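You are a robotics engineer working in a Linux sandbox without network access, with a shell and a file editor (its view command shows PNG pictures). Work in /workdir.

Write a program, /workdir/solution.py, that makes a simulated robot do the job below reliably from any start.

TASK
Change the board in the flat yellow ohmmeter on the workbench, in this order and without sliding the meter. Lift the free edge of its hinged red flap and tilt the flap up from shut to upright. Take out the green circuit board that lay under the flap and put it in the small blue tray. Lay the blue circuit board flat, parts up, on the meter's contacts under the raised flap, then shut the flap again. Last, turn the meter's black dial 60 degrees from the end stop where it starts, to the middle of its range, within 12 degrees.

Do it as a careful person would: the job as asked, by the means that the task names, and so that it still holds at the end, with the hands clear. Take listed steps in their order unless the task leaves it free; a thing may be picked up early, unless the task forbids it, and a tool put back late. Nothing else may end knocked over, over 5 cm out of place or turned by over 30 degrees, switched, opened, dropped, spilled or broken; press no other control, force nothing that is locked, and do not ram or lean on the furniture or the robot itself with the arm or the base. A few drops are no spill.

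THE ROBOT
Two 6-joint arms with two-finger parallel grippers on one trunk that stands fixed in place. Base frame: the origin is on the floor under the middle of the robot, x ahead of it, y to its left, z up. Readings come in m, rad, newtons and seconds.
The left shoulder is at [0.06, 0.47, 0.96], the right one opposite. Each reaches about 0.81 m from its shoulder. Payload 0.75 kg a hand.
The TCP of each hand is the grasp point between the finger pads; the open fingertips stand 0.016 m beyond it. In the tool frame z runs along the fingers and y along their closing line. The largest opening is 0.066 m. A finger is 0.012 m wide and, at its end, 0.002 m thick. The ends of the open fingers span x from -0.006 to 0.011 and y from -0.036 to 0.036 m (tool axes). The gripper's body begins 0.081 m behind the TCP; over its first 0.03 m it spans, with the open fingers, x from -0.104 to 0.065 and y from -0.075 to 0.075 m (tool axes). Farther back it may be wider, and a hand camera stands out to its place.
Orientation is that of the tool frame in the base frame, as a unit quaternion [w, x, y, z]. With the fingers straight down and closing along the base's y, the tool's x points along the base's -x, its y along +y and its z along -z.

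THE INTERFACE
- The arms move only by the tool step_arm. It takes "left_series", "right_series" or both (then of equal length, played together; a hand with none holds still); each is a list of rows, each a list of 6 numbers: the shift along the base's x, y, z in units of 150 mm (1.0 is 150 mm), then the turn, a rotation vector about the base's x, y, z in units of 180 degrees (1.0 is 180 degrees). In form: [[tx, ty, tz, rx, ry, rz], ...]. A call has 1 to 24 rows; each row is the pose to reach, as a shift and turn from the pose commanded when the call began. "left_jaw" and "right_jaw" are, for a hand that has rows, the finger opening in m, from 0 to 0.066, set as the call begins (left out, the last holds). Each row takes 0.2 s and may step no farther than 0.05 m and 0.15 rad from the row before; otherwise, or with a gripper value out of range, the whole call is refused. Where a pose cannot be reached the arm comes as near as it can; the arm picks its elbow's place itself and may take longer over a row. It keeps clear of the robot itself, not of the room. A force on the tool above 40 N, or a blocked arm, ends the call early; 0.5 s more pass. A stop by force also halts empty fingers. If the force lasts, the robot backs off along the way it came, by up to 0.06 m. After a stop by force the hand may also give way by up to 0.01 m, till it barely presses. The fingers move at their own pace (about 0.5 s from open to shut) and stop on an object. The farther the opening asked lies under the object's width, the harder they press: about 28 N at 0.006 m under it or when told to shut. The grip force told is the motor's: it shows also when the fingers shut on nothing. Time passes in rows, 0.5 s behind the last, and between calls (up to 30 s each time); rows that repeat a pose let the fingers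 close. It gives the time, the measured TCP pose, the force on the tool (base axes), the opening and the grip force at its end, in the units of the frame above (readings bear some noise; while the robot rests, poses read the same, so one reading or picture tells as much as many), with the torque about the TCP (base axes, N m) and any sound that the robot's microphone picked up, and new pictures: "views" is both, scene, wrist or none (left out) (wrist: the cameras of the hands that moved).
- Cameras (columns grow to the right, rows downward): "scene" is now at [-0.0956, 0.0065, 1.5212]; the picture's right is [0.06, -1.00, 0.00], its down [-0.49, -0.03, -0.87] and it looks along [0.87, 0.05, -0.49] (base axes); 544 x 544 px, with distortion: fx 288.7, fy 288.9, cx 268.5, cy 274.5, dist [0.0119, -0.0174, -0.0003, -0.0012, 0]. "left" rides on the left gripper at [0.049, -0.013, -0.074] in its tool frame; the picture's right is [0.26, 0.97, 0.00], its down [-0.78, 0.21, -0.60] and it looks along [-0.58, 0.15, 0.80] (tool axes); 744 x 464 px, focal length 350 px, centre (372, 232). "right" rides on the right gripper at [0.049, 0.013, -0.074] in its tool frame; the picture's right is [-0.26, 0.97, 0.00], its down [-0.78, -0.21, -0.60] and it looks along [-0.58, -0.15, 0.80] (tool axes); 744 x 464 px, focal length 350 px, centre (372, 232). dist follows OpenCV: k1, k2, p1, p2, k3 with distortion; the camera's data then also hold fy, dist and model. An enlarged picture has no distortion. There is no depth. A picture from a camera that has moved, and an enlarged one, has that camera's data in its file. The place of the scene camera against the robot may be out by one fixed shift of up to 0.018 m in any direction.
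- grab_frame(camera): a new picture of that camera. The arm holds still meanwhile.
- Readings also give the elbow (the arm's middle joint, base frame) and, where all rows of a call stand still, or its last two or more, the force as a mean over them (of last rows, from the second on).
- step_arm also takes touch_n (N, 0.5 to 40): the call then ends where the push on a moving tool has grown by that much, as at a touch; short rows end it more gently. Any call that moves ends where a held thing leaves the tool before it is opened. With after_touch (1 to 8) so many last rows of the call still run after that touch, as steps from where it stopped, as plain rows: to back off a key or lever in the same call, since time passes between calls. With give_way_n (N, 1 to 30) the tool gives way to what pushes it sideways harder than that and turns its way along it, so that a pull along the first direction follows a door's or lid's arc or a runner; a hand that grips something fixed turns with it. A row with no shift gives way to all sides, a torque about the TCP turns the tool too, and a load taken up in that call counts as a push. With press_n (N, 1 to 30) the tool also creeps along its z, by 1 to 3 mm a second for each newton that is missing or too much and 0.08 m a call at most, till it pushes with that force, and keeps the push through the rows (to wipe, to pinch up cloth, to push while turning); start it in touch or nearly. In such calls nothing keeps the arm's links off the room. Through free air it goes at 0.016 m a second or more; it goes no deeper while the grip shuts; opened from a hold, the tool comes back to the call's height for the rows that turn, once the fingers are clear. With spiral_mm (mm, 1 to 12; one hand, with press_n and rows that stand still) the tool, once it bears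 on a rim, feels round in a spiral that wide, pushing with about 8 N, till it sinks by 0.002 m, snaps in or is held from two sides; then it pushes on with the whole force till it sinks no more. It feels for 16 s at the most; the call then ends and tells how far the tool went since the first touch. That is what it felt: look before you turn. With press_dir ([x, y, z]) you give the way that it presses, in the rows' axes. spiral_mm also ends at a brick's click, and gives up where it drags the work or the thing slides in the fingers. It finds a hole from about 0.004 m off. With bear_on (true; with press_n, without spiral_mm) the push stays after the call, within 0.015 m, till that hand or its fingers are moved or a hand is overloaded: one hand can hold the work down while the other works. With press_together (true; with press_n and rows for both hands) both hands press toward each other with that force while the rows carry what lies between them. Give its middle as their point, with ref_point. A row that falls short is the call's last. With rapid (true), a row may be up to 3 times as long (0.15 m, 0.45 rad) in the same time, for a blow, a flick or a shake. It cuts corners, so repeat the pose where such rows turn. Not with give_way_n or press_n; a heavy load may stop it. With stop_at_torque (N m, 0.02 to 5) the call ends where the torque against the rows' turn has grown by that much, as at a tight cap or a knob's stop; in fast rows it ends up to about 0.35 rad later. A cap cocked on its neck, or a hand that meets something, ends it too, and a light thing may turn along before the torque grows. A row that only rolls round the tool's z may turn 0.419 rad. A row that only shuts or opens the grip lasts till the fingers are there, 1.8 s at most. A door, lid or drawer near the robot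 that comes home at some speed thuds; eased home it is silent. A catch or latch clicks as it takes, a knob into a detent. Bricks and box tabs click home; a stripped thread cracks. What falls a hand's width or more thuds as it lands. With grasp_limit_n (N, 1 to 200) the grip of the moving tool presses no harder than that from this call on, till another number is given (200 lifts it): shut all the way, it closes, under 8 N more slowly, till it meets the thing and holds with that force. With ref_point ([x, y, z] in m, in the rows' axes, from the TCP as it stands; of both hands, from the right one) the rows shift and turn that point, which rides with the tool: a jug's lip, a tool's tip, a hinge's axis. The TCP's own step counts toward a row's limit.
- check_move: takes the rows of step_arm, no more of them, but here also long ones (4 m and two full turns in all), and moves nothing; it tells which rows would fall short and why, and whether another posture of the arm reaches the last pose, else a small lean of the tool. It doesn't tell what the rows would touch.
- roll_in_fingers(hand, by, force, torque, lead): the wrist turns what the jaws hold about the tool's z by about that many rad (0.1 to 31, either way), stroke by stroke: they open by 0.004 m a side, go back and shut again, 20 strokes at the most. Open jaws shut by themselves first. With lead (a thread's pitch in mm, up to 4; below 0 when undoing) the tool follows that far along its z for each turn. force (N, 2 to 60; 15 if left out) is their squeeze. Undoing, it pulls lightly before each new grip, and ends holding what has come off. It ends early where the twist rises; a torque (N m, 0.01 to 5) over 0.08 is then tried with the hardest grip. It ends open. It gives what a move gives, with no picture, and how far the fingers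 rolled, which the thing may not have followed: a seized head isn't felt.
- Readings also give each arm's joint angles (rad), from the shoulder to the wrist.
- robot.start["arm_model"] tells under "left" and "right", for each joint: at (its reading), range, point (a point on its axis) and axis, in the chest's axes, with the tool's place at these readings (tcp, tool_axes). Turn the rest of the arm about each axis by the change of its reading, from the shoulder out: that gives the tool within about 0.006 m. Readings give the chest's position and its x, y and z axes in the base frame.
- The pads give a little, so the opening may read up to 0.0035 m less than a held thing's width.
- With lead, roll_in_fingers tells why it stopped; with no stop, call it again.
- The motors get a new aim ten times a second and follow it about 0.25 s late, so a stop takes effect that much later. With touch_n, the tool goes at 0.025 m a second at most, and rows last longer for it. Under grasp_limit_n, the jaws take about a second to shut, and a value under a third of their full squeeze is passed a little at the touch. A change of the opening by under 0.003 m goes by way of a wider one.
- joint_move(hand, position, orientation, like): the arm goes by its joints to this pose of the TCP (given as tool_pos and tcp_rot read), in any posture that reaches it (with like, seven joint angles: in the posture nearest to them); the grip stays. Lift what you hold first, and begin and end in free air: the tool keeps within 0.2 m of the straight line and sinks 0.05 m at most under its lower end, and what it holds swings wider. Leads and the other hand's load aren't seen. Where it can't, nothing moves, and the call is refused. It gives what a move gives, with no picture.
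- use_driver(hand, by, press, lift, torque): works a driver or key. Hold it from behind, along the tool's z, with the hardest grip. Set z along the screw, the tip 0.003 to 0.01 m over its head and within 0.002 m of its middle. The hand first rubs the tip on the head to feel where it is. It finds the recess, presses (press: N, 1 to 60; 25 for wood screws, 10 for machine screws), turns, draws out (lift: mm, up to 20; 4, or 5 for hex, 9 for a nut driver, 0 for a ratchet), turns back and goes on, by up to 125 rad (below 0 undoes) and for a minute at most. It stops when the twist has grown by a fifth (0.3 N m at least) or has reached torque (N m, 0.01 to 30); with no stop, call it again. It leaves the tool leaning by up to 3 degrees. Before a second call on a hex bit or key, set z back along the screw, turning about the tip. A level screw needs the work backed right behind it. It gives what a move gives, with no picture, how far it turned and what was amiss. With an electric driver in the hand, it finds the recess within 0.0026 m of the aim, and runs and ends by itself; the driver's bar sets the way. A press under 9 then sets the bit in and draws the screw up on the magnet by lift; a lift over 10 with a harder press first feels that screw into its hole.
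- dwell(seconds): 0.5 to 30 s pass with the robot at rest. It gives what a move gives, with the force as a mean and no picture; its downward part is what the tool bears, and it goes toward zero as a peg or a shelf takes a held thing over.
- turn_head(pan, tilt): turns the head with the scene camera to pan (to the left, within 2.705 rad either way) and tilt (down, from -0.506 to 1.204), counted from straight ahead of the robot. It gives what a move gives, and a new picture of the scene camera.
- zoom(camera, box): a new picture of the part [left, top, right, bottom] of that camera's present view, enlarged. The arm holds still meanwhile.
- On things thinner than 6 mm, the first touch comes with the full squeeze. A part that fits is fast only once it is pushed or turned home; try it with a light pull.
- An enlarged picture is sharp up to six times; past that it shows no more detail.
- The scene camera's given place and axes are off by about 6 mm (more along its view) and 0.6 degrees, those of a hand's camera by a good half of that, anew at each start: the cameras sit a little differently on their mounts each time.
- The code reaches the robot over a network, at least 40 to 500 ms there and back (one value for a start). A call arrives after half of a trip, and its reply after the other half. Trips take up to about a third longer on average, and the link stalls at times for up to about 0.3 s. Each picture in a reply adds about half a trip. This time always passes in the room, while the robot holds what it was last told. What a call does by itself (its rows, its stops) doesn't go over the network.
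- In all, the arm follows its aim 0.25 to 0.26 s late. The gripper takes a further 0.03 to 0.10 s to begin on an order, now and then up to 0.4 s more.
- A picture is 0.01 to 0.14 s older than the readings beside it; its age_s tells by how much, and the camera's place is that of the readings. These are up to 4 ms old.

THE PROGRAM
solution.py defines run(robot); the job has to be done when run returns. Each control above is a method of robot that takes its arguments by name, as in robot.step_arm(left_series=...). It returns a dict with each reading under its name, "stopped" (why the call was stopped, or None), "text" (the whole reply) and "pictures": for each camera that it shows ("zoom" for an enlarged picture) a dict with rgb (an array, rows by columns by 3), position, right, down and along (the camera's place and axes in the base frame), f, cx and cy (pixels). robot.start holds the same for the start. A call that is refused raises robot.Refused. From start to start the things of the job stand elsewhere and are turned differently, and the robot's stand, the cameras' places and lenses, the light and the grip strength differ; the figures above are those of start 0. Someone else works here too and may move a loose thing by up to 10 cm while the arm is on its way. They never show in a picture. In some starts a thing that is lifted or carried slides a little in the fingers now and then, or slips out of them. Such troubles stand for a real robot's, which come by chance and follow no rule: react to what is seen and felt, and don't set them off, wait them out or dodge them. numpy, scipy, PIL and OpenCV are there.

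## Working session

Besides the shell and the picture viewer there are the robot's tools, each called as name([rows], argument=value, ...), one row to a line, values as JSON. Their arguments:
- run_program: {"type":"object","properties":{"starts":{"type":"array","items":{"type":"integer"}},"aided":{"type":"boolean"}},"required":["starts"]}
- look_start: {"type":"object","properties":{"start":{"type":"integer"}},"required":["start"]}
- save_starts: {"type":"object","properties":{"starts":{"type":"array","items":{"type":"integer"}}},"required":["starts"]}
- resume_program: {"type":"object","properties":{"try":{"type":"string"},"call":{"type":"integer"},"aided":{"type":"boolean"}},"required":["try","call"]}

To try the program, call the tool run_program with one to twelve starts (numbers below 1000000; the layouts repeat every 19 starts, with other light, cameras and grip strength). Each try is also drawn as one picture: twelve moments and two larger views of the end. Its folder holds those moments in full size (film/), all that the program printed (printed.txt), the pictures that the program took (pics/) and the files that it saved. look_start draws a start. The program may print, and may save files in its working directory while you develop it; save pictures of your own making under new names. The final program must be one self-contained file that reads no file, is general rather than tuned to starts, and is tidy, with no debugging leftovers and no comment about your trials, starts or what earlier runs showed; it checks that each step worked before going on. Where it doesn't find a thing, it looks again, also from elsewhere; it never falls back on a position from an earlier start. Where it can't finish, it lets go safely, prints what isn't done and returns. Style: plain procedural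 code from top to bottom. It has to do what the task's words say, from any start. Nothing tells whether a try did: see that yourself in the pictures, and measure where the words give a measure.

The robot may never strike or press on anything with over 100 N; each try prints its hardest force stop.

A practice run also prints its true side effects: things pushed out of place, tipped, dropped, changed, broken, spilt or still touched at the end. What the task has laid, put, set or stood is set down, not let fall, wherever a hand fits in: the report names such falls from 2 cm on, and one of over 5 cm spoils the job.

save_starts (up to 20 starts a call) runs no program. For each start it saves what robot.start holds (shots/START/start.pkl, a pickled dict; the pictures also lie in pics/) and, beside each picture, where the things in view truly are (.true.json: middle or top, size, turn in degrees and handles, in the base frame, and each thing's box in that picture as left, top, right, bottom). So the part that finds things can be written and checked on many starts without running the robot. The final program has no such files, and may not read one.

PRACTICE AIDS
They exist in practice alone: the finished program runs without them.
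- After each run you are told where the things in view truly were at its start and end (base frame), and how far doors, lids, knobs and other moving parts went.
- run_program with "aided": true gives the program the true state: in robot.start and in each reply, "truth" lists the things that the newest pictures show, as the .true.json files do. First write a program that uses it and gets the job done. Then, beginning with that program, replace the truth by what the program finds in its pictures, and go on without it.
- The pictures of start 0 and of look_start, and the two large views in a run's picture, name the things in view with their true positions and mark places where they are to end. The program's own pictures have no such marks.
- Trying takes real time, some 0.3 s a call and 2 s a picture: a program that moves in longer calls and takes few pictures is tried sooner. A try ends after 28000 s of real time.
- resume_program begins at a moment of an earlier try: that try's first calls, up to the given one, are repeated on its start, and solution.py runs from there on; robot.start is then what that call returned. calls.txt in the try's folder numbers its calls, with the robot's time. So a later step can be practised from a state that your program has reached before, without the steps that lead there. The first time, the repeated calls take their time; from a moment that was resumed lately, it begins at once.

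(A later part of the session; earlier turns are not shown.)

run_program(starts=[250,251,252,253,254,255,256,257,258,259,260,261])

```text
start 250: the program ran to its end; ended at 312 s after 131 calls; force stops 0; side effects: none; picture: runs/034_start250/film.png
truly, at the start (base frame, m): ohmmeter clamp middle [0.6, -0.135, 0.871], turned to -0.0 degrees (shut 0.0, open 100.0); circuit board middle [0.608, -0.135, 0.84], turned 90.0 degrees; parts tray middle [0.624, 0.131, 0.812], turned 136.0 degrees; circuit board middle [0.725, -0.237, 0.806], turned 168.0 degrees; ohmmeter range dial middle [0.586, -0.04, 0.846], turned to -0.0 degrees (shut 0.0, open 120.0); battery middle [0.59, -0.305, 0.807], turned 180.0 degrees; ohmmeter middle [0.608, -0.085, 0.833], turned -90.0 degrees
truly, at the end (base frame, m): ohmmeter clamp middle [0.6, -0.136, 0.871], turned to -0.0 degrees (shut 0.0, open 100.0); circuit board middle [0.623, 0.132, 0.81], turned 137.0 degrees; parts tray middle [0.624, 0.131, 0.812], turned 136.0 degrees; circuit board middle [0.604, -0.137, 0.84], turned -89.0 degrees; ohmmeter contacts top [0.608, -0.136, 0.834], turned -90.0 degrees; ohmmeter range dial middle [0.586, -0.041, 0.846], turned to 61.0 degrees (shut 0.0, open 120.0)
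truly, parts that move: ohmmeter clamp turns from 0 (shut) to 100 (open) degrees: -0 at the start, -0 to 91.7 on the way, -0 at the end; ohmmeter range dial turns from 0 (shut) to 120 (open) degrees: -0 at the start, -0 to 61 on the way, 61 at the end; pillar drill chuck guard turns from 0 (shut) to 120 (open) degrees: 0 at the start, 0 to 0 on the way, 0 at the end; pillar drill switch turns from 0 (shut) to 50 (open) degrees: -0 at the start, -0 to -0 on the way, -0 at the end; pillar drill chuck turns from 0 (shut) to 360 (open) degrees: 0 at the start, 0 to 0 on the way, 0 at the end; pillar drill quill slides from 0 (shut) to 60 (open) mm: -0 at the start, -0 to -0 on the way, -0 at the end; disc sander switch turns from 0 (shut) to 50 (open) degrees: -0 at the start, -0 to -0 on the way, -0 at the end; workshop bench second drawer slides from 0 (shut) to 330 (open) mm: 0 at the start, 0 to 0 on the way, 0 at the end
The board is changed and the dial is set.

start 251: the program ran to its end; ended at 254 s after 117 calls; force stops 0; side effects: none; picture: runs/034_start251/film.png
truly, at the start (base frame, m): ohmmeter clamp middle [0.6, -0.04, 0.871], turned to -0.0 degrees (shut 0.0, open 100.0); circuit board middle [0.608, -0.04, 0.84], turned 90.0 degrees; parts tray middle [0.686, 0.218, 0.812], turned 162.0 degrees; circuit board middle [0.7, -0.15, 0.806], turned 83.0 degrees; ohmmeter range dial middle [0.586, 0.055, 0.846], turned to -0.0 degrees (shut 0.0, open 120.0); battery middle [0.59, -0.21, 0.807], turned 180.0 degrees
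truly, at the end (base frame, m): ohmmeter clamp middle [0.6, -0.041, 0.871], turned to -0.0 degrees (shut 0.0, open 100.0); circuit board middle [0.683, 0.219, 0.81], turned 161.0 degrees; parts tray middle [0.686, 0.218, 0.812], turned 162.0 degrees; circuit board middle [0.606, -0.04, 0.84], turned 90.0 degrees; ohmmeter contacts top [0.608, -0.041, 0.834], turned -91.0 degrees; ohmmeter range dial middle [0.587, 0.055, 0.846], turned to 58.0 degrees (shut 0.0, open 120.0); hand brush middle [0.615, -0.53, 0.839], turned 93.0 degrees
truly, parts that move: ohmmeter clamp turns from 0 (shut) to 100 (open) degrees: -0 at the start, -0 to 91.7 on the way, -0 at the end; ohmmeter range dial turns from 0 (shut) to 120 (open) degrees: -0 at the start, -0 to 58 on the way, 58 at the end; pillar drill chuck guard turns from 0 (shut) to 120 (open) degrees: 0 at the start, 0 to 0 on the way, 0 at the end; pillar drill chuck turns from 0 (shut) to 360 (open) degrees: 0 at the start, 0 to 0 on the way, 0 at the end; pillar drill quill slides from 0 (shut) to 60 (open) mm: -0 at the start, -0 to -0 on the way, -0 at the end; pillar drill feed lever turns from 0 (shut) to 90 (open) degrees: -0 at the start, -0 to -0 on the way, -0 at the end; soldering station temperature dial turns from 0 (shut) to 180 (open) degrees: 0 at the start, 0 to 0 on the way, 0 at the end; workshop bench third drawer slides from 0 (shut) to 330 (open) mm: 0 at the start, 0 to 0 on the way, 0 at the end
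The board is changed and the dial is set.

start 252: the program ran to its end; ended at 350 s after 131 calls; force stops 0; side effects: none; picture: runs/034_start252/film.png
truly, at the start (base frame, m): ohmmeter clamp middle [0.6, -0.074, 0.871], turned to -0.0 degrees (shut 0.0, open 100.0); circuit board middle [0.608, -0.074, 0.84], turned 90.0 degrees; parts tray middle [0.646, 0.19, 0.812], turned -76.0 degrees; circuit board middle [0.698, -0.229, 0.806], turned 12.0 degrees; ohmmeter range dial middle [0.586, 0.021, 0.846], turned to -0.0 degrees (shut 0.0, open 120.0); ohmmeter middle [0.608, -0.024, 0.833], turned -90.0 degrees
truly, at the end (base frame, m): ohmmeter clamp middle [0.6, -0.074, 0.871], turned to -0.0 degrees (shut 0.0, open 100.0); circuit board middle [0.64, 0.19, 0.81], turned -91.0 degrees; parts tray middle [0.647, 0.189, 0.812], turned -76.0 degrees; circuit board middle [0.608, -0.077, 0.84], turned 92.0 degrees; ohmmeter contacts top [0.608, -0.074, 0.834], turned -89.0 degrees; ohmmeter range dial middle [0.585, 0.021, 0.846], turned to 61.1 degrees (shut 0.0, open 120.0); hand brush middle [0.615, -0.68, 0.839], turned 93.0 degrees
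truly, parts that move: ohmmeter clamp turns from 0 (shut) to 100 (open) degrees: -0 at the start, -0 to 93 on the way, -0 at the end; ohmmeter range dial turns from 0 (shut) to 120 (open) degrees: -0 at the start, -0 to 61.1 on the way, 61.1 at the end; pillar drill chuck guard turns from 0 (shut) to 120 (open) degrees: 0 at the start, 0 to 0 on the way, 0 at the end; pillar drill switch turns from 0 (shut) to 50 (open) degrees: -0 at the start, -0 to -0 on the way, -0 at the end; pillar drill chuck turns from 0 (shut) to 360 (open) degrees: 0 at the start, 0 to 0 on the way, 0 at the end; pillar drill quill slides from 0 (shut) to 60 (open) mm: -0 at the start, -0 to -0 on the way, -0 at the end; pillar drill feed lever turns from 0 (shut) to 90 (open) degrees: -0 at the start, -0 to -0 on the way, -0 at the end; workshop bench third drawer slides from 0 (shut) to 330 (open) mm: 0 at the start, 0 to 0 on the way, 0 at the end
The board is changed and the dial is set.

start 253: the program ran to its end; ended at 255 s after 120 calls; force stops 0; side effects: none; picture: runs/034_start253/film.png
truly, at the start (base frame, m): ohmmeter clamp middle [0.6, -0.111, 0.871], turned to -0.0 degrees (shut 0.0, open 100.0); circuit board middle [0.608, -0.111, 0.84], turned 90.0 degrees; parts tray middle [0.659, 0.231, 0.812], turned 52.0 degrees; circuit board middle [0.686, -0.233, 0.806], turned -115.0 degrees; ohmmeter range dial middle [0.586, -0.016, 0.846], turned to -0.0 degrees (shut 0.0, open 120.0); battery middle [0.59, -0.281, 0.807], turned 180.0 degrees; ohmmeter middle [0.608, -0.061, 0.833], turned -90.0 degrees
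truly, at the end (base frame, m): ohmmeter clamp middle [0.6, -0.111, 0.871], turned to -0.0 degrees (shut 0.0, open 100.0); circuit board middle [0.66, 0.228, 0.81], turned 143.0 degrees; parts tray middle [0.659, 0.231, 0.812], turned 52.0 degrees; circuit board middle [0.605, -0.11, 0.84], turned -88.0 degrees; ohmmeter contacts top [0.608, -0.111, 0.834], turned -90.0 degrees; ohmmeter range dial middle [0.585, -0.016, 0.846], turned to 60.3 degrees (shut 0.0, open 120.0)
truly, parts that move: ohmmeter clamp turns from 0 (shut) to 100 (open) degrees: -0 at the start, -0 to 90.4 on the way, -0 at the end; ohmmeter range dial turns from 0 (shut) to 120 (open) degrees: -0 at the start, -0 to 60.3 on the way, 60.3 at the end; pillar drill chuck guard turns from 0 (shut) to 120 (open) degrees: 0 at the start, 0 to 0 on the way, 0 at the end; pillar drill chuck turns from 0 (shut) to 360 (open) degrees: 0 at the start, 0 to 0 on the way, 0 at the end; pillar drill quill slides from 0 (shut) to 60 (open) mm: -0 at the start, -0 to -0 on the way, -0 at the end; pillar drill feed lever turns from 0 (shut) to 90 (open) degrees: -0 at the start, -0 to -0 on the way, -0 at the end; pillar drill switch turns from 0 (shut) to 50 (open) degrees: -0 at the start, -0 to -0 on the way, -0 at the end; workshop bench third drawer slides from 0 (shut) to 330 (open) mm: 0 at the start, 0 to 0 on the way, 0 at the end
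The board is changed and the dial is set.

start 254: the program ran to its end; ended at 268 s after 111 calls; force stops 0; side effects: none; picture: runs/034_start254/film.png
truly, at the start (base frame, m): ohmmeter clamp middle [0.6, -0.045, 0.871], turned to -0.0 degrees (shut 0.0, open 100.0); circuit board middle [0.608, -0.045, 0.84], turned 90.0 degrees; parts tray middle [0.588, 0.208, 0.812], turned 90.0 degrees; circuit board middle [0.579, -0.165, 0.806], turned 3.0 degrees; ohmmeter range dial middle [0.586, 0.05, 0.846], turned to -0.0 degrees (shut 0.0, open 120.0); ohmmeter middle [0.608, 0.005, 0.833], turned -90.0 degrees; battery middle [0.59, -0.215, 0.807], turned -180.0 degrees
truly, at the end (base frame, m): ohmmeter clamp middle [0.6, -0.043, 0.871], turned to -0.0 degrees (shut 0.0, open 100.0); circuit board middle [0.596, 0.205, 0.81], turned -179.0 degrees; parts tray middle [0.587, 0.208, 0.812], turned 91.0 degrees; circuit board middle [0.608, -0.044, 0.84], turned 89.0 degrees; ohmmeter contacts top [0.608, -0.043, 0.834], turned -91.0 degrees; ohmmeter range dial middle [0.587, 0.052, 0.846], turned to 59.4 degrees (shut 0.0, open 120.0); hand brush middle [0.615, -0.68, 0.839], turned 93.0 degrees
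truly, parts that move: ohmmeter clamp turns from 0 (shut) to 100 (open) degrees: -0 at the start, -0 to 93.5 on the way, -0 at the end; ohmmeter range dial turns from 0 (shut) to 120 (open) degrees: -0 at the start, -0 to 59.4 on the way, 59.4 at the end; pillar drill chuck guard turns from 0 (shut) to 120 (open) degrees: 0 at the start, 0 to 0 on the way, 0 at the end; pillar drill chuck turns from 0 (shut) to 360 (open) degrees: 0 at the start, 0 to 0 on the way, 0 at the end; pillar drill quill slides from 0 (shut) to 60 (open) mm: -0 at the start, -0 to -0 on the way, -0 at the end; pillar drill feed lever turns from 0 (shut) to 90 (open) degrees: -0 at the start, -0 to -0 on the way, -0 at the end; disc sander switch turns from 0 (shut) to 50 (open) degrees: -0 at the start, -0 to -0 on the way, -0 at the end; workshop bench third drawer slides from 0 (shut) to 330 (open) mm: 0 at the start, 0 to 0 on the way, 0 at the end
The board is changed and the dial is set.

start 255: the program ran to its end; ended at 314 s after 131 calls; force stops 0; side effects: none; picture: runs/034_start255/film.png
truly, at the start (base frame, m): ohmmeter clamp middle [0.637, -0.16, 0.871], turned to -0.0 degrees (shut 0.0, open 100.0); circuit board middle [0.645, -0.16, 0.84], turned 90.0 degrees; parts tray middle [0.614, 0.212, 0.812], turned 24.0 degrees; circuit board middle [0.592, -0.279, 0.806], turned 173.0 degrees; ohmmeter range dial middle [0.623, -0.065, 0.846], turned to -0.0 degrees (shut 0.0, open 120.0); battery middle [0.628, -0.33, 0.807], turned -180.0 degrees
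truly, at the end (base frame, m): ohmmeter clamp middle [0.637, -0.161, 0.871], turned to -0.0 degrees (shut 0.0, open 100.0); circuit board middle [0.615, 0.204, 0.81], turned 115.0 degrees; parts tray middle [0.611, 0.209, 0.812], turned 25.0 degrees; circuit board middle [0.645, -0.162, 0.84], turned 90.0 degrees; ohmmeter range dial middle [0.623, -0.066, 0.846], turned to 62.6 degrees (shut 0.0, open 120.0); hand brush middle [0.615, -0.68, 0.839], turned 93.0 degrees
truly, parts that move: ohmmeter clamp turns from 0 (shut) to 100 (open) degrees: -0 at the start, -0 to 92.1 on the way, -0 at the end; ohmmeter range dial turns from 0 (shut) to 120 (open) degrees: -0 at the start, -0 to 62.6 on the way, 62.6 at the end; pillar drill chuck guard turns from 0 (shut) to 120 (open) degrees: 0 at the start, 0 to 0 on the way, 0 at the end; pillar drill chuck turns from 0 (shut) to 360 (open) degrees: 0 at the start, 0 to 0 on the way, 0 at the end; pillar drill quill slides from 0 (shut) to 60 (open) mm: -0 at the start, -0 to -0 on the way, -0 at the end; pillar drill feed lever turns from 0 (shut) to 90 (open) degrees: -0 at the start, -0 to -0 on the way, -0 at the end; soldering station temperature dial turns from 0 (shut) to 180 (open) degrees: 0 at the start, 0 to 0 on the way, 0 at the end; workshop bench third drawer slides from 0 (shut) to 330 (open) mm: 0 at the start, 0 to 0 on the way, 0 at the end
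The board is changed and the dial is set.

start 256: the program ran to its end; ended at 315 s after 126 calls; force stops 0; side effects: none; picture: runs/034_start256/film.png
truly, at the start (base frame, m): ohmmeter clamp middle [0.6, -0.142, 0.871], turned to -0.0 degrees (shut 0.0, open 100.0); circuit board middle [0.608, -0.142, 0.84], turned 90.0 degrees; parts tray middle [0.6, 0.095, 0.812], turned -171.0 degrees; circuit board middle [0.61, -0.243, 0.806], turned 118.0 degrees; ohmmeter range dial middle [0.586, -0.047, 0.846], turned to -0.0 degrees (shut 0.0, open 120.0); ohmmeter middle [0.608, -0.092, 0.833], turned -90.0 degrees; battery middle [0.59, -0.312, 0.807], turned 180.0 degrees
truly, at the end (base frame, m): ohmmeter clamp middle [0.599, -0.142, 0.871], turned to -0.0 degrees (shut 0.0, open 100.0); circuit board middle [0.596, 0.097, 0.81], turned -170.0 degrees; parts tray middle [0.6, 0.095, 0.812], turned -171.0 degrees; circuit board middle [0.607, -0.141, 0.84], turned 91.0 degrees; ohmmeter range dial middle [0.584, -0.047, 0.846], turned to 61.7 degrees (shut 0.0, open 120.0); hand brush middle [0.615, -0.63, 0.839], turned 93.0 degrees
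truly, parts that move: ohmmeter clamp turns from 0 (shut) to 100 (open) degrees: -0 at the start, -0 to 93.8 on the way, -0 at the end; ohmmeter range dial turns from 0 (shut) to 120 (open) degrees: -0 at the start, -0 to 61.7 on the way, 61.7 at the end; pillar drill chuck guard turns from 0 (shut) to 120 (open) degrees: 0 at the start, 0 to 0 on the way, 0 at the end; pillar drill chuck turns from 0 (shut) to 360 (open) degrees: 0 at the start, 0 to 0 on the way, 0 at the end; pillar drill quill slides from 0 (shut) to 60 (open) mm: -0 at the start, -0 to -0 on the way, -0 at the end; pillar drill feed lever turns from 0 (shut) to 90 (open) degrees: -0 at the start, -0 to -0 on the way, -0 at the end; soldering station temperature dial turns from 0 (shut) to 180 (open) degrees: 0 at the start, 0 to 0 on the way, 0 at the end; workshop bench third drawer slides from 0 (shut) to 330 (open) mm: 0 at the start, 0 to 0 on the way, 0 at the end
The board is changed and the dial is set.

start 257: the program ran to its end; ended at 262 s after 109 calls; force stops 0; side effects: none; picture: runs/034_start257/film.png
truly, at the start (base frame, m): ohmmeter clamp middle [0.6, -0.105, 0.871], turned to -0.0 degrees (shut 0.0, open 100.0); circuit board middle [0.608, -0.105, 0.84], turned 90.0 degrees; parts tray middle [0.641, 0.141, 0.812], turned -93.0 degrees; circuit board middle [0.664, -0.273, 0.806], turned 104.0 degrees; ohmmeter range dial middle [0.586, -0.01, 0.846], turned to -0.0 degrees (shut 0.0, open 120.0); battery middle [0.59, -0.275, 0.807], turned 180.0 degrees; ohmmeter middle [0.608, -0.055, 0.833], turned -90.0 degrees
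truly, at the end (base frame, m): ohmmeter clamp middle [0.599, -0.104, 0.871], turned to -0.0 degrees (shut 0.0, open 100.0); circuit board middle [0.645, 0.141, 0.81], turned 177.0 degrees; parts tray middle [0.641, 0.141, 0.812], turned -93.0 degrees; circuit board middle [0.604, -0.103, 0.84], turned 88.0 degrees; ohmmeter contacts top [0.607, -0.104, 0.834], turned -89.0 degrees; ohmmeter range dial middle [0.584, -0.009, 0.846], turned to 60.5 degrees (shut 0.0, open 120.0)
truly, parts that move: ohmmeter clamp turns from 0 (shut) to 100 (open) degrees: -0 at the start, -0 to 93.8 on the way, -0 at the end; ohmmeter range dial turns from 0 (shut) to 120 (open) degrees: -0 at the start, -0 to 60.5 on the way, 60.5 at the end; pillar drill chuck guard turns from 0 (shut) to 120 (open) degrees: 0 at the start, 0 to 0 on the way, 0 at the end; pillar drill switch turns from 0 (shut) to 50 (open) degrees: -0 at the start, -0 to -0 on the way, -0 at the end; pillar drill chuck turns from 0 (shut) to 360 (open) degrees: 0 at the start, 0 to 0 on the way, 0 at the end; pillar drill quill slides from 0 (shut) to 60 (open) mm: -0 at the start, -0 to -0 on the way, -0 at the end; pillar drill feed lever turns from 0 (shut) to 90 (open) degrees: -0 at the start, -0 to -0 on the way, -0 at the end; disc sander switch turns from 0 (shut) to 50 (open) degrees: -0 at the start, -0 to -0 on the way, -0 at the end
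The board is changed and the dial is set.

start 258: the program ran to its end; ended at 243 s after 108 calls; force stops 0; side effects: none; picture: runs/034_start258/film.png
truly, at the start (base frame, m): ohmmeter clamp middle [0.6, -0.105, 0.871], turned to -0.0 degrees (shut 0.0, open 100.0); circuit board middle [0.608, -0.105, 0.84], turned 90.0 degrees; parts tray middle [0.604, 0.2, 0.812], turned 59.0 degrees; circuit board middle [0.675, -0.249, 0.806], turned 108.0 degrees; ohmmeter range dial middle [0.586, -0.01, 0.846], turned to -0.0 degrees (shut 0.0, open 120.0); battery middle [0.59, -0.275, 0.807], turned -180.0 degrees; ohmmeter middle [0.608, -0.055, 0.833], turned -90.0 degrees
truly, at the end (base frame, m): ohmmeter clamp middle [0.6, -0.104, 0.871], turned to -0.0 degrees (shut 0.0, open 100.0); circuit board middle [0.61, 0.194, 0.81], turned 150.0 degrees; parts tray middle [0.603, 0.197, 0.812], turned 59.0 degrees; circuit board middle [0.607, -0.104, 0.84], turned 89.0 degrees; ohmmeter contacts top [0.608, -0.104, 0.834], turned -90.0 degrees; ohmmeter range dial middle [0.587, -0.009, 0.846], turned to 60.9 degrees (shut 0.0, open 120.0); hand brush middle [0.615, -0.68, 0.839], turned 93.0 degrees
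truly, parts that move: ohmmeter clamp turns from 0 (shut) to 100 (open) degrees: -0 at the start, -0 to 93 on the way, -0 at the end; ohmmeter range dial turns from 0 (shut) to 120 (open) degrees: -0 at the start, -0 to 61 on the way, 60.9 at the end; pillar drill chuck guard turns from 0 (shut) to 120 (open) degrees: 0 at the start, 0 to 0 on the way, 0 at the end; pillar drill chuck turns from 0 (shut) to 360 (open) degrees: 0 at the start, 0 to 0 on the way, 0 at the end; pillar drill quill slides from 0 (shut) to 60 (open) mm: -0 at the start, -0 to -0 on the way, -0 at the end; pillar drill feed lever turns from 0 (shut) to 90 (open) degrees: -0 at the start, -0 to -0 on the way, -0 at the end; soldering station temperature dial turns from 0 (shut) to 180 (open) degrees: 0 at the start, 0 to 0 on the way, 0 at the end; workshop bench third drawer slides from 0 (shut) to 330 (open) mm: 0 at the start, 0 to 0 on the way, 0 at the end
The board is changed and the dial is set.

start 259: the program ran to its end; ended at 267 s after 127 calls; force stops 0; side effects: none; picture: runs/034_start259/film.png
truly, at the start (base frame, m): ohmmeter clamp middle [0.627, -0.16, 0.871], turned to -0.0 degrees (shut 0.0, open 100.0); circuit board middle [0.635, -0.16, 0.84], turned 90.0 degrees; parts tray middle [0.612, 0.22, 0.812], turned -177.0 degrees; circuit board middle [0.696, -0.276, 0.806], turned 103.0 degrees; ohmmeter range dial middle [0.613, -0.065, 0.846], turned to -0.0 degrees (shut 0.0, open 120.0); battery middle [0.617, -0.33, 0.807], turned 180.0 degrees; ohmmeter middle [0.635, -0.11, 0.833], turned -90.0 degrees
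truly, at the end (base frame, m): ohmmeter clamp middle [0.627, -0.159, 0.871], turned to -0.0 degrees (shut 0.0, open 100.0); circuit board middle [0.614, 0.211, 0.81], turned 93.0 degrees; parts tray middle [0.612, 0.22, 0.812], turned -177.0 degrees; circuit board middle [0.634, -0.16, 0.84], turned 90.0 degrees; ohmmeter contacts top [0.635, -0.159, 0.834], turned -90.0 degrees; ohmmeter range dial middle [0.613, -0.064, 0.846], turned to 60.2 degrees (shut 0.0, open 120.0); hand brush middle [0.615, -0.68, 0.839], turned 93.0 degrees
truly, parts that move: ohmmeter clamp turns from 0 (shut) to 100 (open) degrees: -0 at the start, -0 to 92.1 on the way, -0 at the end; ohmmeter range dial turns from 0 (shut) to 120 (open) degrees: -0 at the start, -0 to 60.2 on the way, 60.2 at the end; pillar drill chuck guard turns from 0 (shut) to 120 (open) degrees: 0 at the start, 0 to 0 on the way, 0 at the end; pillar drill chuck turns from 0 (shut) to 360 (open) degrees: 0 at the start, 0 to 0 on the way, 0 at the end; pillar drill quill slides from 0 (shut) to 60 (open) mm: -0 at the start, -0 to -0 on the way, -0 at the end; pillar drill feed lever turns from 0 (shut) to 90 (open) degrees: -0 at the start, -0 to -0 on the way, -0 at the end; soldering station temperature dial turns from 0 (shut) to 180 (open) degrees: 0 at the start, 0 to 0 on the way, 0 at the end; workshop bench third drawer slides from 0 (shut) to 330 (open) mm: 0 at the start, 0 to 0 on the way, 0 at the end
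The board is changed and the dial is set.

start 260: the program ran to its end; ended at 292 s after 128 calls; force stops 0; side effects: none; picture: runs/034_start260/film.png
truly, at the start (base frame, m): ohmmeter clamp middle [0.631, -0.16, 0.871], turned to -0.0 degrees (shut 0.0, open 100.0); circuit board middle [0.639, -0.16, 0.84], turned 90.0 degrees; parts tray middle [0.615, 0.114, 0.812], turned 173.0 degrees; circuit board middle [0.635, -0.271, 0.806], turned 1.0 degrees; ohmmeter range dial middle [0.617, -0.065, 0.846], turned to -0.0 degrees (shut 0.0, open 120.0)
truly, at the end (base frame, m): ohmmeter clamp middle [0.631, -0.16, 0.871], turned to -0.0 degrees (shut 0.0, open 100.0); circuit board middle [0.613, 0.108, 0.81], turned 175.0 degrees; parts tray middle [0.613, 0.11, 0.812], turned 175.0 degrees; circuit board middle [0.637, -0.158, 0.84], turned 91.0 degrees; ohmmeter range dial middle [0.616, -0.065, 0.846], turned to 60.2 degrees (shut 0.0, open 120.0); hand brush middle [0.615, -0.68, 0.839], turned 93.0 degrees
truly, parts that move: ohmmeter clamp turns from 0 (shut) to 100 (open) degrees: -0 at the start, -0 to 92.1 on the way, -0 at the end; ohmmeter range dial turns from 0 (shut) to 120 (open) degrees: -0 at the start, -0 to 60.3 on the way, 60.2 at the end; pillar drill chuck guard turns from 0 (shut) to 120 (open) degrees: 0 at the start, 0 to 0 on the way, 0 at the end; pillar drill chuck turns from 0 (shut) to 360 (open) degrees: 0 at the start, 0 to 0 on the way, 0 at the end; pillar drill quill slides from 0 (shut) to 60 (open) mm: -0 at the start, -0 to -0 on the way, -0 at the end; pillar drill feed lever turns from 0 (shut) to 90 (open) degrees: -0 at the start, -0 to -0 on the way, -0 at the end; soldering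 station temperature dial turns from 0 (shut) to 180 (open) degrees: 0 at the start, 0 to 0 on the way, 0 at the end; workshop bench third drawer slides from 0 (shut) to 330 (open) mm: 0 at the start, 0 to 0 on the way, 0 at the end
The board is changed and the dial is set.

start 261: the program ran to its end; ended at 268 s after 110 calls; force stops 0; side effects: none; picture: runs/034_start261/film.png
truly, at the start (base frame, m): ohmmeter clamp middle [0.6, -0.129, 0.871], turned to -0.0 degrees (shut 0.0, open 100.0); circuit board middle [0.608, -0.129, 0.84], turned 90.0 degrees; parts tray middle [0.596, 0.098, 0.812], turned 93.0 degrees; circuit board middle [0.652, -0.236, 0.806], turned 0.0 degrees; ohmmeter range dial middle [0.586, -0.034, 0.846], turned to -0.0 degrees (shut 0.0, open 120.0); ohmmeter middle [0.608, -0.079, 0.833], turned -90.0 degrees
truly, at the end (base frame, m): ohmmeter clamp middle [0.6, -0.129, 0.871], turned to -0.0 degrees (shut 0.0, open 100.0); circuit board middle [0.606, 0.099, 0.81], turned -176.0 degrees; parts tray middle [0.596, 0.098, 0.812], turned 93.0 degrees; circuit board middle [0.609, -0.129, 0.84], turned 91.0 degrees; ohmmeter contacts top [0.608, -0.129, 0.834], turned -89.0 degrees; ohmmeter range dial middle [0.584, -0.034, 0.846], turned to 60.9 degrees (shut 0.0, open 120.0)
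truly, parts that move: ohmmeter clamp turns from 0 (shut) to 100 (open) degrees: -0 at the start, -0 to 92 on the way, -0 at the end; ohmmeter range dial turns from 0 (shut) to 120 (open) degrees: -0 at the start, -0 to 60.9 on the way, 60.9 at the end; pillar drill chuck guard turns from 0 (shut) to 120 (open) degrees: 0 at the start, 0 to 0 on the way, 0 at the end; pillar drill chuck turns from 0 (shut) to 360 (open) degrees: 0 at the start, 0 to 0 on the way, 0 at the end; pillar drill quill slides from 0 (shut) to 60 (open) mm: -0 at the start, -0 to -0 on the way, -0 at the end; disc sander switch turns from 0 (shut) to 50 (open) degrees: -0 at the start, -0 to -0 on the way, -0 at the end; workshop bench second drawer slides from 0 (shut) to 330 (open) mm: 0 at the start, 0 to 0 on the way, 0 at the end; pillar drill feed lever turns from 0 (shut) to 90 (open) degrees: -0 at the start, -0 to -0 on the way, -0 at the end
The board is changed and the dial is set.
```

View /workdir/runs/034_start255/film.png

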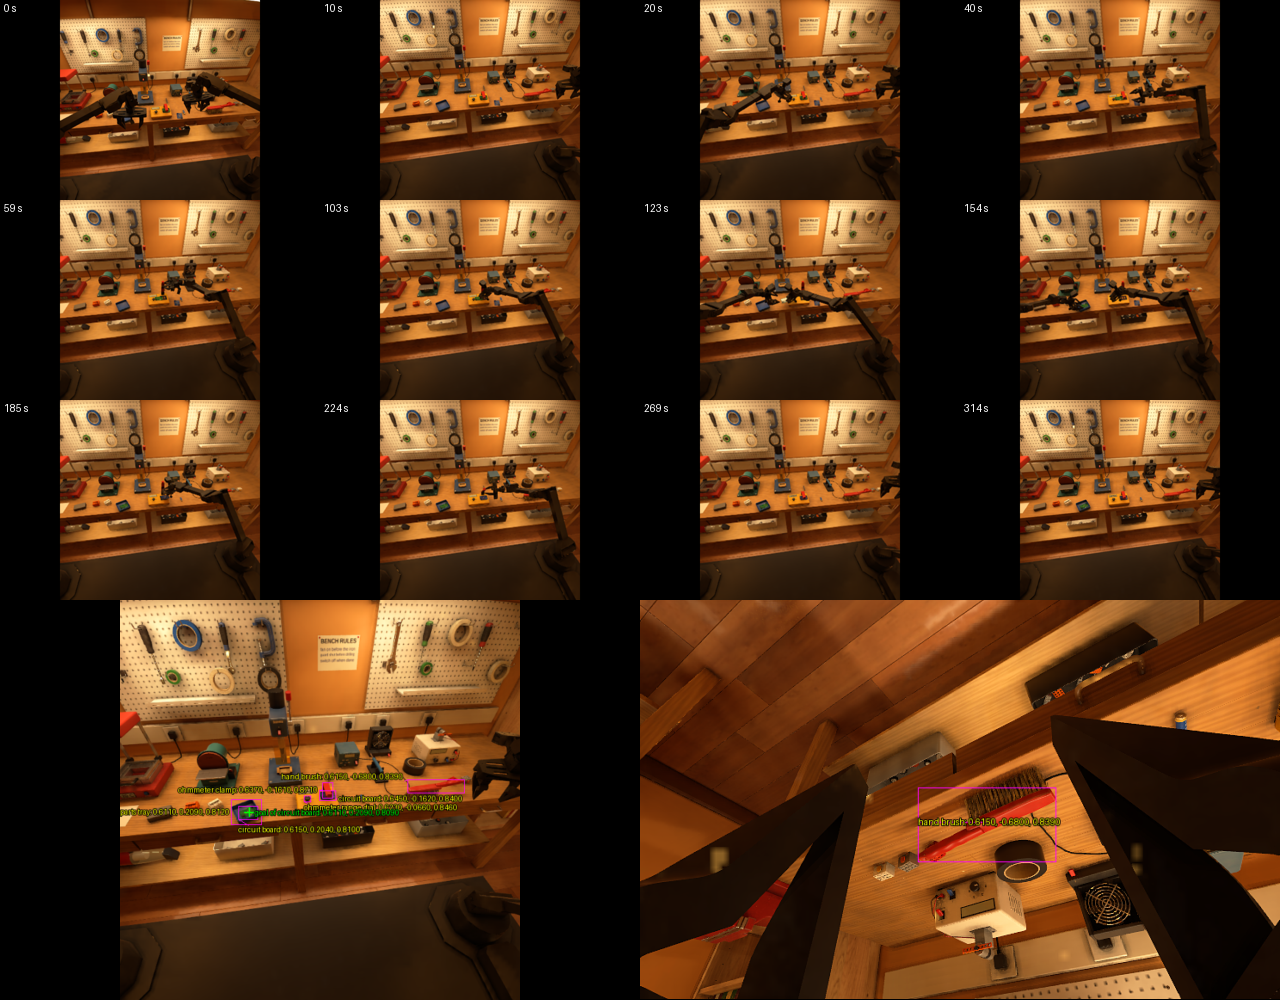

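```bash
cd /workdir && sed -n 700,1130p solution.py
```

```text
    if name == 'tray' and known(name) and norm(place - locate(name)[:3, 3]) > 0.16:
        return False
    if name == 'blue' and support_level(place) == TRAY_FLOOR[2]:
        return False
    return min(norm(place - SHOULDER[hand]) for hand in HANDS) < 0.9


def blob_places(name, view, rise=0.0):
    """Where a thing's key point would be for each patch of its colour, the largest patch first."""
    mask = view['maps'][KEY_COLOUR[name]] * view['free'] > (0.9 if name == 'meter' else 0.5)
    _, _, stats, centres = cv2.connectedComponentsWithStats(mask.astype(np.uint8))
    camera = locate(view['camera'])
    places = []
    for i in 1 + np.argsort(-stats[1:, cv2.CC_STAT_AREA]):
        ray = camera[:3, :3] @ np.r_[(centres[i] + 0.5 - (view['cx'], view['cy'])) / view['f'], 1]
        height = locate('bench')[2, 3] + key_point(name)[2] + rise - camera[2, 3]
        for level in (PAD[2], TRAY_FLOOR[2], 0.0) if name in BOARDS else (0.0,):
            depth = (height + level) / min(ray[2], -1e-3)
            place = camera[:3, 3] + depth * ray
            if support_level(place) == level:
                break
        area = stats[i, cv2.CC_STAT_AREA] * (depth / view['f']) ** 2
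        if 3e-4 < area < 0.016 and could_lie_at(name, place):
            places.append(place)
    return places


def settle(name, view):
    """One picture tells little of a leaning board's distance, so slide it along the line of sight till it rests."""
    T, boxes = locate(name), obstacles(skip=(name,))
    ray = T[:3, 3] - locate(view['camera'])[:3, 3]
    shifts = np.outer(np.arange(-0.04, 0.041, 0.002), ray / norm(ray))
    shift = min(shifts, key=lambda shift: np.hypot(gap(apply(T, BOARD_POINTS) + shift, boxes), norm(shift) / 15))
    world['pose'][name] = inv(locate('bench')) @ shifted(T, shift)


def spot(name, view, thorough=False):
    """Find a thing anywhere in a picture; if thorough, also a board that leans or a thing that is partly hidden."""
    leaning = thorough and name in BOARDS
    variants = [np.eye(4)]
    if leaning:
        variants += [small_pose(np.r_[rad(lean) * axis, 0, 0, 0])
                     for axis in np.eye(3)[:2] for lean in (-40, -20, 20, 40)]
    elif thorough:
        variants = [pose(position=(x, y, 0)) for x in (-0.02, 0, 0.02) for y in (-0.02, 0, 0.02)]
    for place in blob_places(name, view, 0.015 * leaning)[:3 if thorough else 5]:
        if name in BOARDS and not leaning and by_an_edge(place):
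            continue
        guesses = [pose(rot_z(yaw), place - rot_z(yaw) @ key_point(name)) @ variant
                   for yaw in rad(np.arange(0, 180 if name == 'tray' else 360, 20)) for variant in variants]
        raised = name in BOARDS and support_level(place) > 0
        if discover(name, view, 'bench', guesses, LEANING if leaning else PROPPED if raised else LYING):
            if leaning:
                settle(name, view)
            return True
    return False


# ---------------------------------------------------------------- reach and clearance

MACHINE_ZONES = ((0.135, 0.05), (0.155, 0.1), (0.185, 1.0))


def other_hand(hand):
    return HANDS[1 - HANDS.index(hand)]


def strain(hand, *poses):
    """How awkward the worst of these tool poses is for an arm; inf if one is out of its reach."""
    worst = 0.0
    for T in poses:
        T = shifted(T, -world['pose'][hand + ' base'][:3, 3])
        reach = norm(wrist_offset(hand, T))
        q = joints_for(hand, T) if reach < WRIST_REACH else None
        if q is None or (q < JOINT_LOW).any() or (q > JOINT_HIGH).any():
            return np.inf
        overreach = max(0, (reach - world['easy reach'][hand]) / 0.007)
        worst = max(worst, max(0, (reach - 0.57) / 0.02) ** 2 + overreach ** 2 + max(0, (0.45 - q[4]) / 0.2) ** 2)
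    return worst


def obstacles(skip=()):
    """The bench and the things on it as boxes, but for the named things and pieces."""
    boxes = [(inv(locate('bench')), np.array([-9, -9, -1.0]), np.array([9, 9, 0.0]))] if 'bench' not in skip else []
    for name in THINGS:
        if name in skip or not known(name):
            continue
        T = locate(name)
        groups = [(T, TRAY_WALLS if name == 'tray' else SHAPES[name])]
        if name == 'meter':
            groups.append((T @ flap_pose(world['flap']), FLAP_SHAPE))
        boxes += [(inv(frame), piece['points'].min(0), piece['points'].max(0))
                  for frame, pieces in groups for piece in pieces if piece['name'] not in skip]
    return boxes


def machine_zones():
    """Boxes round the machines at the back of the bench, from their distances behind the meter and their heights."""
    if not known('meter'):
        return []
    return [(inv(locate('meter')), np.array([back, -9, -1]), np.array([9, 9, top])) for back, top in MACHINE_ZONES]


def gap(points, boxes):
    """The least distance from points in the base frame to the boxes; below zero inside one."""
    least = np.inf
    for back, low, high in boxes:
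        local = back[:3, :3] @ points.T + back[:3, 3:]
        outside = np.maximum(low[:, None] - local, local - high[:, None])
        distance = norm(np.maximum(outside, 0), axis=0) + np.minimum(np.maximum.reduce(outside), 0)
        least = min(least, distance.min())
    return least


def hand_gap(T, opening, boxes):
    return gap(apply(T, hand_points(round(opening / MM))), boxes)


def clutter_cost(T):
    """A cost for a hand's body coming low over the small things on the bench, or in among the machines."""
    body = np.vstack([piece['points'] for piece in hand_shape(0)[4:]])
    height = apply(inv(locate('bench')) @ T, body)[:, 2].min()
    return 2 * room_cost(height, 0.02, 0.008) + 40 * max(0, 0.01 - hand_gap(T, 0.022, machine_zones()))


def gap_between_hands(T, opening, other_T, other_opening):
    points = apply(inv(other_T) @ T, hand_points(round(opening / MM)))
    return min((piece['planes'][:, :3] @ points.T + piece['planes'][:, 3:]).max(0).min()
               for piece in hand_shape(round(other_opening / MM)))


def room_cost(room, wanted, least):
    """No cost with the wanted room, a growing one with less, and inf under the least."""
    return np.inf if room < least else 3 * max(0, (wanted - room) / (wanted - least)) ** 2


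def cheapest(options, enough=40):
    """The best of (quick cost, function for a further cost, choice), as (cost, choice); else (inf, None)."""
    best = (np.inf, None)
    for cost, further, choice in sorted(options, key=lambda option: option[0]):
        if cost >= best[0] or enough == 0:
            break
        cost += further()
        enough -= cost < np.inf
        if cost < best[0]:
            best = (cost, choice)
    return best


# ---------------------------------------------------------------- moving the arms

def load_of(hand):
    return next((name for name in BOARDS if known(name) and world['parent'][name] == hand), None)


def readings_for(hand, T):
    return joints_for(hand, inv(locate(hand + ' base')) @ T) - world['joint error'][hand]


def lag(hand, q):
    """How far each joint's command has to lead its reading, while the angle falls and while it rises."""
    radius = norm(wrist_offset(hand, tool_pose(hand, q))[:2])
    falling = [-0.003, -0.0135 - 0.068 * radius, -0.016, -0.008, -0.008, -0.008]
    rising = [0.003, -0.004, 0.001, 0.008, 0.005, 0.008]
    return np.sort(np.array([falling, rising]) + world['lag'][hand], axis=0)


def jump(hand, q):
    """Go to these joint readings by the robot's own joint move, which also fixes the commanded pose anew."""
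    command = q + lag(hand, q).mean(0)
    T = tool_pose(hand, command)
    x, y, z, w = Rotation.from_matrix(T[:3, :3]).as_quat().tolist()
    note(world['robot'].joint_move(hand=hand, position=T[:3, 3].tolist(), orientation=[w, x, y, z],
                                   like=np.insert(command * JOINT_SIGN[hand], 2, 0).tolist()))
    world['command'][hand] = command


def play(hand, commands, opening=None, **options):
    """Send joint commands as rows. Raises InterruptedError if the arm is stopped or falls short."""
    rows = []
    for a, b in zip([world['command'][hand]] + commands, commands):
        step = pose_step(inv(tool_pose(hand, a)) @ tool_pose(hand, b))
        count = int(max(norm(step[3:]) / 0.045, norm(step[:3]) / 0.135)) + 1
        rows += [a + (b - a) * i / count for i in range(1, count + 1)]
    if opening is not None:
        options[hand + '_jaw'] = opening
    for first in range(0, len(rows), 24):
        origin = tool_pose(hand, world['command'][hand])
        targets = [tool_pose(hand, q) for q in rows[first:first + 24]]
        options[hand + '_series'] = [
            np.r_[(T[:3, 3] - origin[:3, 3]) / 0.15, pose_step(T @ inv(origin))[:3] / np.pi].tolist() for T in targets]
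        reply = note(world['robot'].step_arm(**options))
        world['command'][hand] = rows[first:first + 24][-1]
        if reply['stopped'] or 'out of reach' in reply['text']:
            if 'force' in reply['text'].split('\n')[0] and norm(wrist_offset(hand, locate(hand))) > 0.57:
                world['easy reach'][hand] -= 0.007
            jump(hand, joint_readings(hand))
            raise InterruptedError(hand)


def follow(hand, path, opening=None, free=True):
    """Lead an arm through joint readings, allowing for the friction of its joints. Free moves teach that friction."""
    q = joint_readings(hand)
    lead = world['command'][hand] - q
    commands = []
    for target in path:
        falling, rising = lag(hand, target)
        lead = np.clip(lead + (rising - falling) * (target - q) / 0.002, falling, rising)
        commands.append(target + lead)
        q = target
    play(hand, commands + commands[-1:], opening)
    if free:
        miss = np.clip(q - joint_readings(hand), -0.01, 0.01)
        direction = np.array([lead == falling, lead == rising])
        world['lag'][hand] = np.clip(world['lag'][hand] + direction * miss, -0.02, 0.02)


def glide(hand, *poses, stride=0.012, opening=None, free=True):
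    """Move the tool along straight legs through these true poses, one stride in each row."""
    path = between([locate(hand), *poses], stride, 4 * stride)
    follow(hand, [readings_for(hand, T) for T in path], opening, free)


def close_in(hand, T, start, tolerance=0.0028):
    """Glide to a pose. Friction spoils small corrections, so after a miss go back to the start and come again."""
    for misses in range(3):
        if misses:
            glide(hand, start)
        glide(hand, T, stride=0.005)
        if norm(locate(hand)[:3, 3] - T[:3, 3]) < tolerance:
            return


def set_opening(hand, opening):
    """Move only the fingers, and give the opening that they come to."""
    play(hand, [world['command'][hand]] * 4, opening)
    return world['reply'][hand + '_opening']


def swing_path(hand, poses):
    """Joint readings along legs that are straight in the joints."""
    marks = [joint_readings(hand)] + [readings_for(hand, T) for T in poses]
    path = []
    for a, b in zip(marks, marks[1:]):
        distance = norm(tool_pose(hand, a)[:3, 3] - tool_pose(hand, b)[:3, 3])
        count = int(max(distance / 0.028, np.abs(b - a).max() / 0.1)) + 1
        path += [a + (b - a) * i / count for i in range(1, count + 1)]
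    return path


def travel(hand, goal, opening=WIDE_OPEN):
    """Take an empty hand to a pose in free air, by the shortest way that keeps clear."""
    start = locate(hand)
    boxes, zones, other = obstacles(), machine_zones(), other_hand(hand)
    other_pose = locate(other)

    def room(T):
        between_hands = gap_between_hands(T, opening, other_pose, opening_mm(other) * MM)
        return np.array([min(hand_gap(T, opening, boxes), between_hands), hand_gap(T, opening, zones)])

    def drawn_in(T, rise, pull):
        outward = np.r_[wrist_offset(hand, T)[:2], 0]
        return shifted(T, rise * UP - pull * outward / norm(outward))

    wanted = np.minimum(0.025, np.minimum(room(start), room(goal)) - 0.003)
    best = (np.inf, None)
    detours = sorted(itertools.product((0.03, 0.06, 0.1, 0.15, 0.2), (0.02, 0.06, 0.1, 0.16)), key=sum)
    for rise, pull in [(0, 0)] + detours:
        stations = [T for T in (drawn_in(start, rise, pull), drawn_in(goal, rise, pull)) if strain(hand, T) < np.inf]
        path = swing_path(hand, stations * (rise > 0) + [goal])
        base = locate(hand + ' base')
        least = np.min([room(base @ tool_pose(hand, q + world['joint error'][hand])) for q in path], axis=0)
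        if least[0] >= min(wanted[0], 0.003):
            best = min(best, ((wanted - least).max(), path), key=lambda entry: entry[0])
        if best[0] <= 0:
            break
    if best[1] is None:
        raise RuntimeError(f'the {hand} hand finds no clear way')
    world['lag'][hand] *= 0.5
    follow(hand, best[1], opening)


def plan_carry(hand, start, goal):
    """The stations on a held board's way between two tool poses: as low as the things allow, if need be round them."""
    points = np.vstack([hand_points(opening_mm(hand)), apply(world['pose'][load_of(hand)], BOARD_POINTS)])
    boxes = obstacles(skip=(load_of(hand),))
    back = locate('meter')[:3, 0]

    def room(*poses):
        return min(gap(apply(T, points), boxes) for T in [poses[0]] + between(poses, 0.008, 0.1))

    def further(stations):
        cost = strain(hand, *between([start, *stations], 0.012, 0.1)[1:])
        if cost == np.inf or any(room(end, station) < min(0.005, room(end) - 0.002)
                                 for end, station in ((start, stations[0]), (goal, stations[-1]))):
            return np.inf
        return cost / 4 + room_cost(room(*stations), 0.016, 0.004)

    options = []
    for rise, pull in itertools.product((0, 0.008, 0.016, 0.03, 0.05, 0.08, 0.12), (0, 0.015, 0.03, 0.05)):
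        height = max(start[2, 3], goal[2, 3]) + rise
        first, last = [shifted(T, (height - T[2, 3]) * UP - pull * back) for T in (start, goal)]
        behind = (first[:3, 3] - last[:3, 3]) @ back
        ways = [(0, [first, last])]
        if abs(behind) > 0.03:
            corner = (first if behind > 0 else last)[:3, 3] - abs(behind) * back
            step = pose_step(inv(first) @ last)
            ways += [(0.3, [first, pose((first @ small_pose(share * step))[:3, :3], corner), last])
                     for share in (0, 0.5, 1)]
        options += [(40 * rise + 30 * pull + cost, functools.partial(further, way), way) for cost, way in ways]
    return cheapest(options)[1]


def carry(hand, goal):
    stations = plan_carry(hand, locate(hand), goal)
    if stations is None:
        raise RuntimeError(f'the {hand} hand finds no clear way for the board')
    glide(hand, *stations, goal, stride=0.015)


def rest_pose(hand):
    """Folded near its shoulder, out of the head's view of the work."""
    outward = 1 if hand == 'left' else -1
    facing = bearing(locate('head')[:3, 2])
    waist = facing + 0.15 * outward if outward * facing < 0.5 else facing - 1.3 * outward
    return tool_pose(hand, np.array([np.clip(waist, -0.6, 0.6), -0.55, 1.9, 0, 1.6, 0]))


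def withdraw(hand):
    if load_of(hand) is None and norm(locate(hand)[:3, 3] - rest_pose(hand)[:3, 3]) > 0.05:
        travel(hand, rest_pose(hand))


def hold_aside(hand, place, distance):
    """Whether a held board could be taken along the bench to this distance from a place, toward the hand's own side."""
    T = locate(hand)
    along = locate('meter')[:3, 1] * (1 if hand == 'left' else -1)
    rise = max(0, locate('bench')[2, 3] + 0.07 - T[2, 3])
    goal = shifted(T, ((place - T[:3, 3]) @ along + distance) * along + rise * UP)
    stations = plan_carry(hand, T, goal)
    if stations is not None:
        glide(hand, *stations, stride=0.015)
    return stations is not None


def get_clear(hand, ways_tried=0):
    """After a stop: lift a held board a little, or let go and draw the fingers back, or else in or up."""
    T, name = locate(hand), load_of(hand)
    if name is not None and opening_mm(hand) >= 3:
        ways = [0.01 * UP, -0.015 * T[:3, 2], np.zeros(3)]
    else:
        if name is not None:
            world['lost'].add(name)
            attach(name, 'bench', locate(name), LEANING)
        set_opening(hand, min(WIDE_OPEN, opening_mm(hand) * MM + 0.012))
        outward = np.r_[wrist_offset(hand, T)[:2], 0]
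        ways = [-0.04 * T[:3, 2], -0.04 * outward / norm(outward), 0.03 * UP]
    glide(hand, shifted(T, ways[ways_tried]), stride=0.008)


def attempt(action, *arguments):
    """Do an action. If an arm is stopped in it, get that arm clear; the caller then sees how things stand."""
    for ways_tried in range(4):
        try:
            return action(*arguments)
        except InterruptedError as stop:
            action, arguments = get_clear, (stop.args[0], ways_tried)
    raise RuntimeError(f'the {arguments[0]} arm is stuck')


# ---------------------------------------------------------------- looking

def scene_view(place=None):
    """A picture of the scene camera, enlarged round a place if one is given."""
    if place is None:
        return prepare(world['robot'].grab_frame(camera='scene')['pictures']['scene'], 'scene')
    lens = world['scene lens']
    seen = apply(inv(locate('scene camera')), place)
    half = max(0.16 * lens['f'] / seen[2], 45)
    x, y = np.clip(project(lens, seen), half, np.array(lens['rgb'].shape[1::-1]) - half).tolist()
    reply = world['robot'].zoom(camera='scene', box=[x - half, y - half, x + half, y + half])
    return prepare(reply['pictures']['zoom'], 'scene')


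def hand_view(hand):
    """A picture of a hand's camera. Open fingers in it show how the camera sits on the hand."""
    play(hand, [world['command'][hand]], views='wrist')
    picture = world['reply']['pictures'][hand]
    if opening_mm(hand) > 60:
        sight(hand, prepare(picture, hand), GOOD_FIT)
    return prepare(picture, hand)


def look(hand, *names):
    """Whether these things show where expected, to the hand or the head, and the hand is sure of its place."""
    view = hand_view(hand)
    for name in names:
        loosen(name, NUDGED * (name != 'meter' and world['parent'][name] not in HANDS))
    if 'meter' not in names:
        sight('meter', view, GOOD_FIT)
    hidden = [name for name in names if not sight(name, view)]
    seen = all(sight(name, scene_view(locate(name)[:3, 3])) for name in hidden)
    return seen and doubt(hand, names[0]) < 0.014


def face(pan, tilt):
    picture = note(world['robot'].turn_head(pan=float(pan), tilt=float(tilt)))['pictures']['scene']
    world['pose']['head'] = camera_pose(picture)
    world['scene lens'] = picture
    loosen('scene camera', (0.003,) * 3 + (0.004,) * 3)


def viewing_pose(hand, place, azimuth):
    """A tool pose from which the hand's camera sees a place from a good way off; None if there is none."""
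    boxes = obstacles() + machine_zones()
    options = []
    for tilt, turn, distance in itertools.product(rad([15, 25, 35]), rad([0, -20, 20]), (0.2, 0.25, 0.3)):
        axes = pointing(azimuth + turn, tilt)
        mount = world['pose'][hand + ' camera']
        T = pose(axes, place - axes @ apply(mount, distance * np.array([0, -0.35, 0.94])))
        options.append((strain(hand, T) + abs(turn) + 2 * tilt + 5 * distance,
                        lambda T=T: room_cost(hand_gap(T, WIDE_OPEN, boxes), 0.05, 0.025), T))
    return cheapest(options)[1]


def get_bearings(hand):
    """Let a hand's camera see the meter from afar, which tells the arm's errors before it comes near anything."""
    place = locate('meter')[:3, 3]
    for turn in rad([0, 30, -30]):
        T = viewing_pose(hand, place, bearing(place - SHOULDER[hand]) + turn)
        if T is not None:
```

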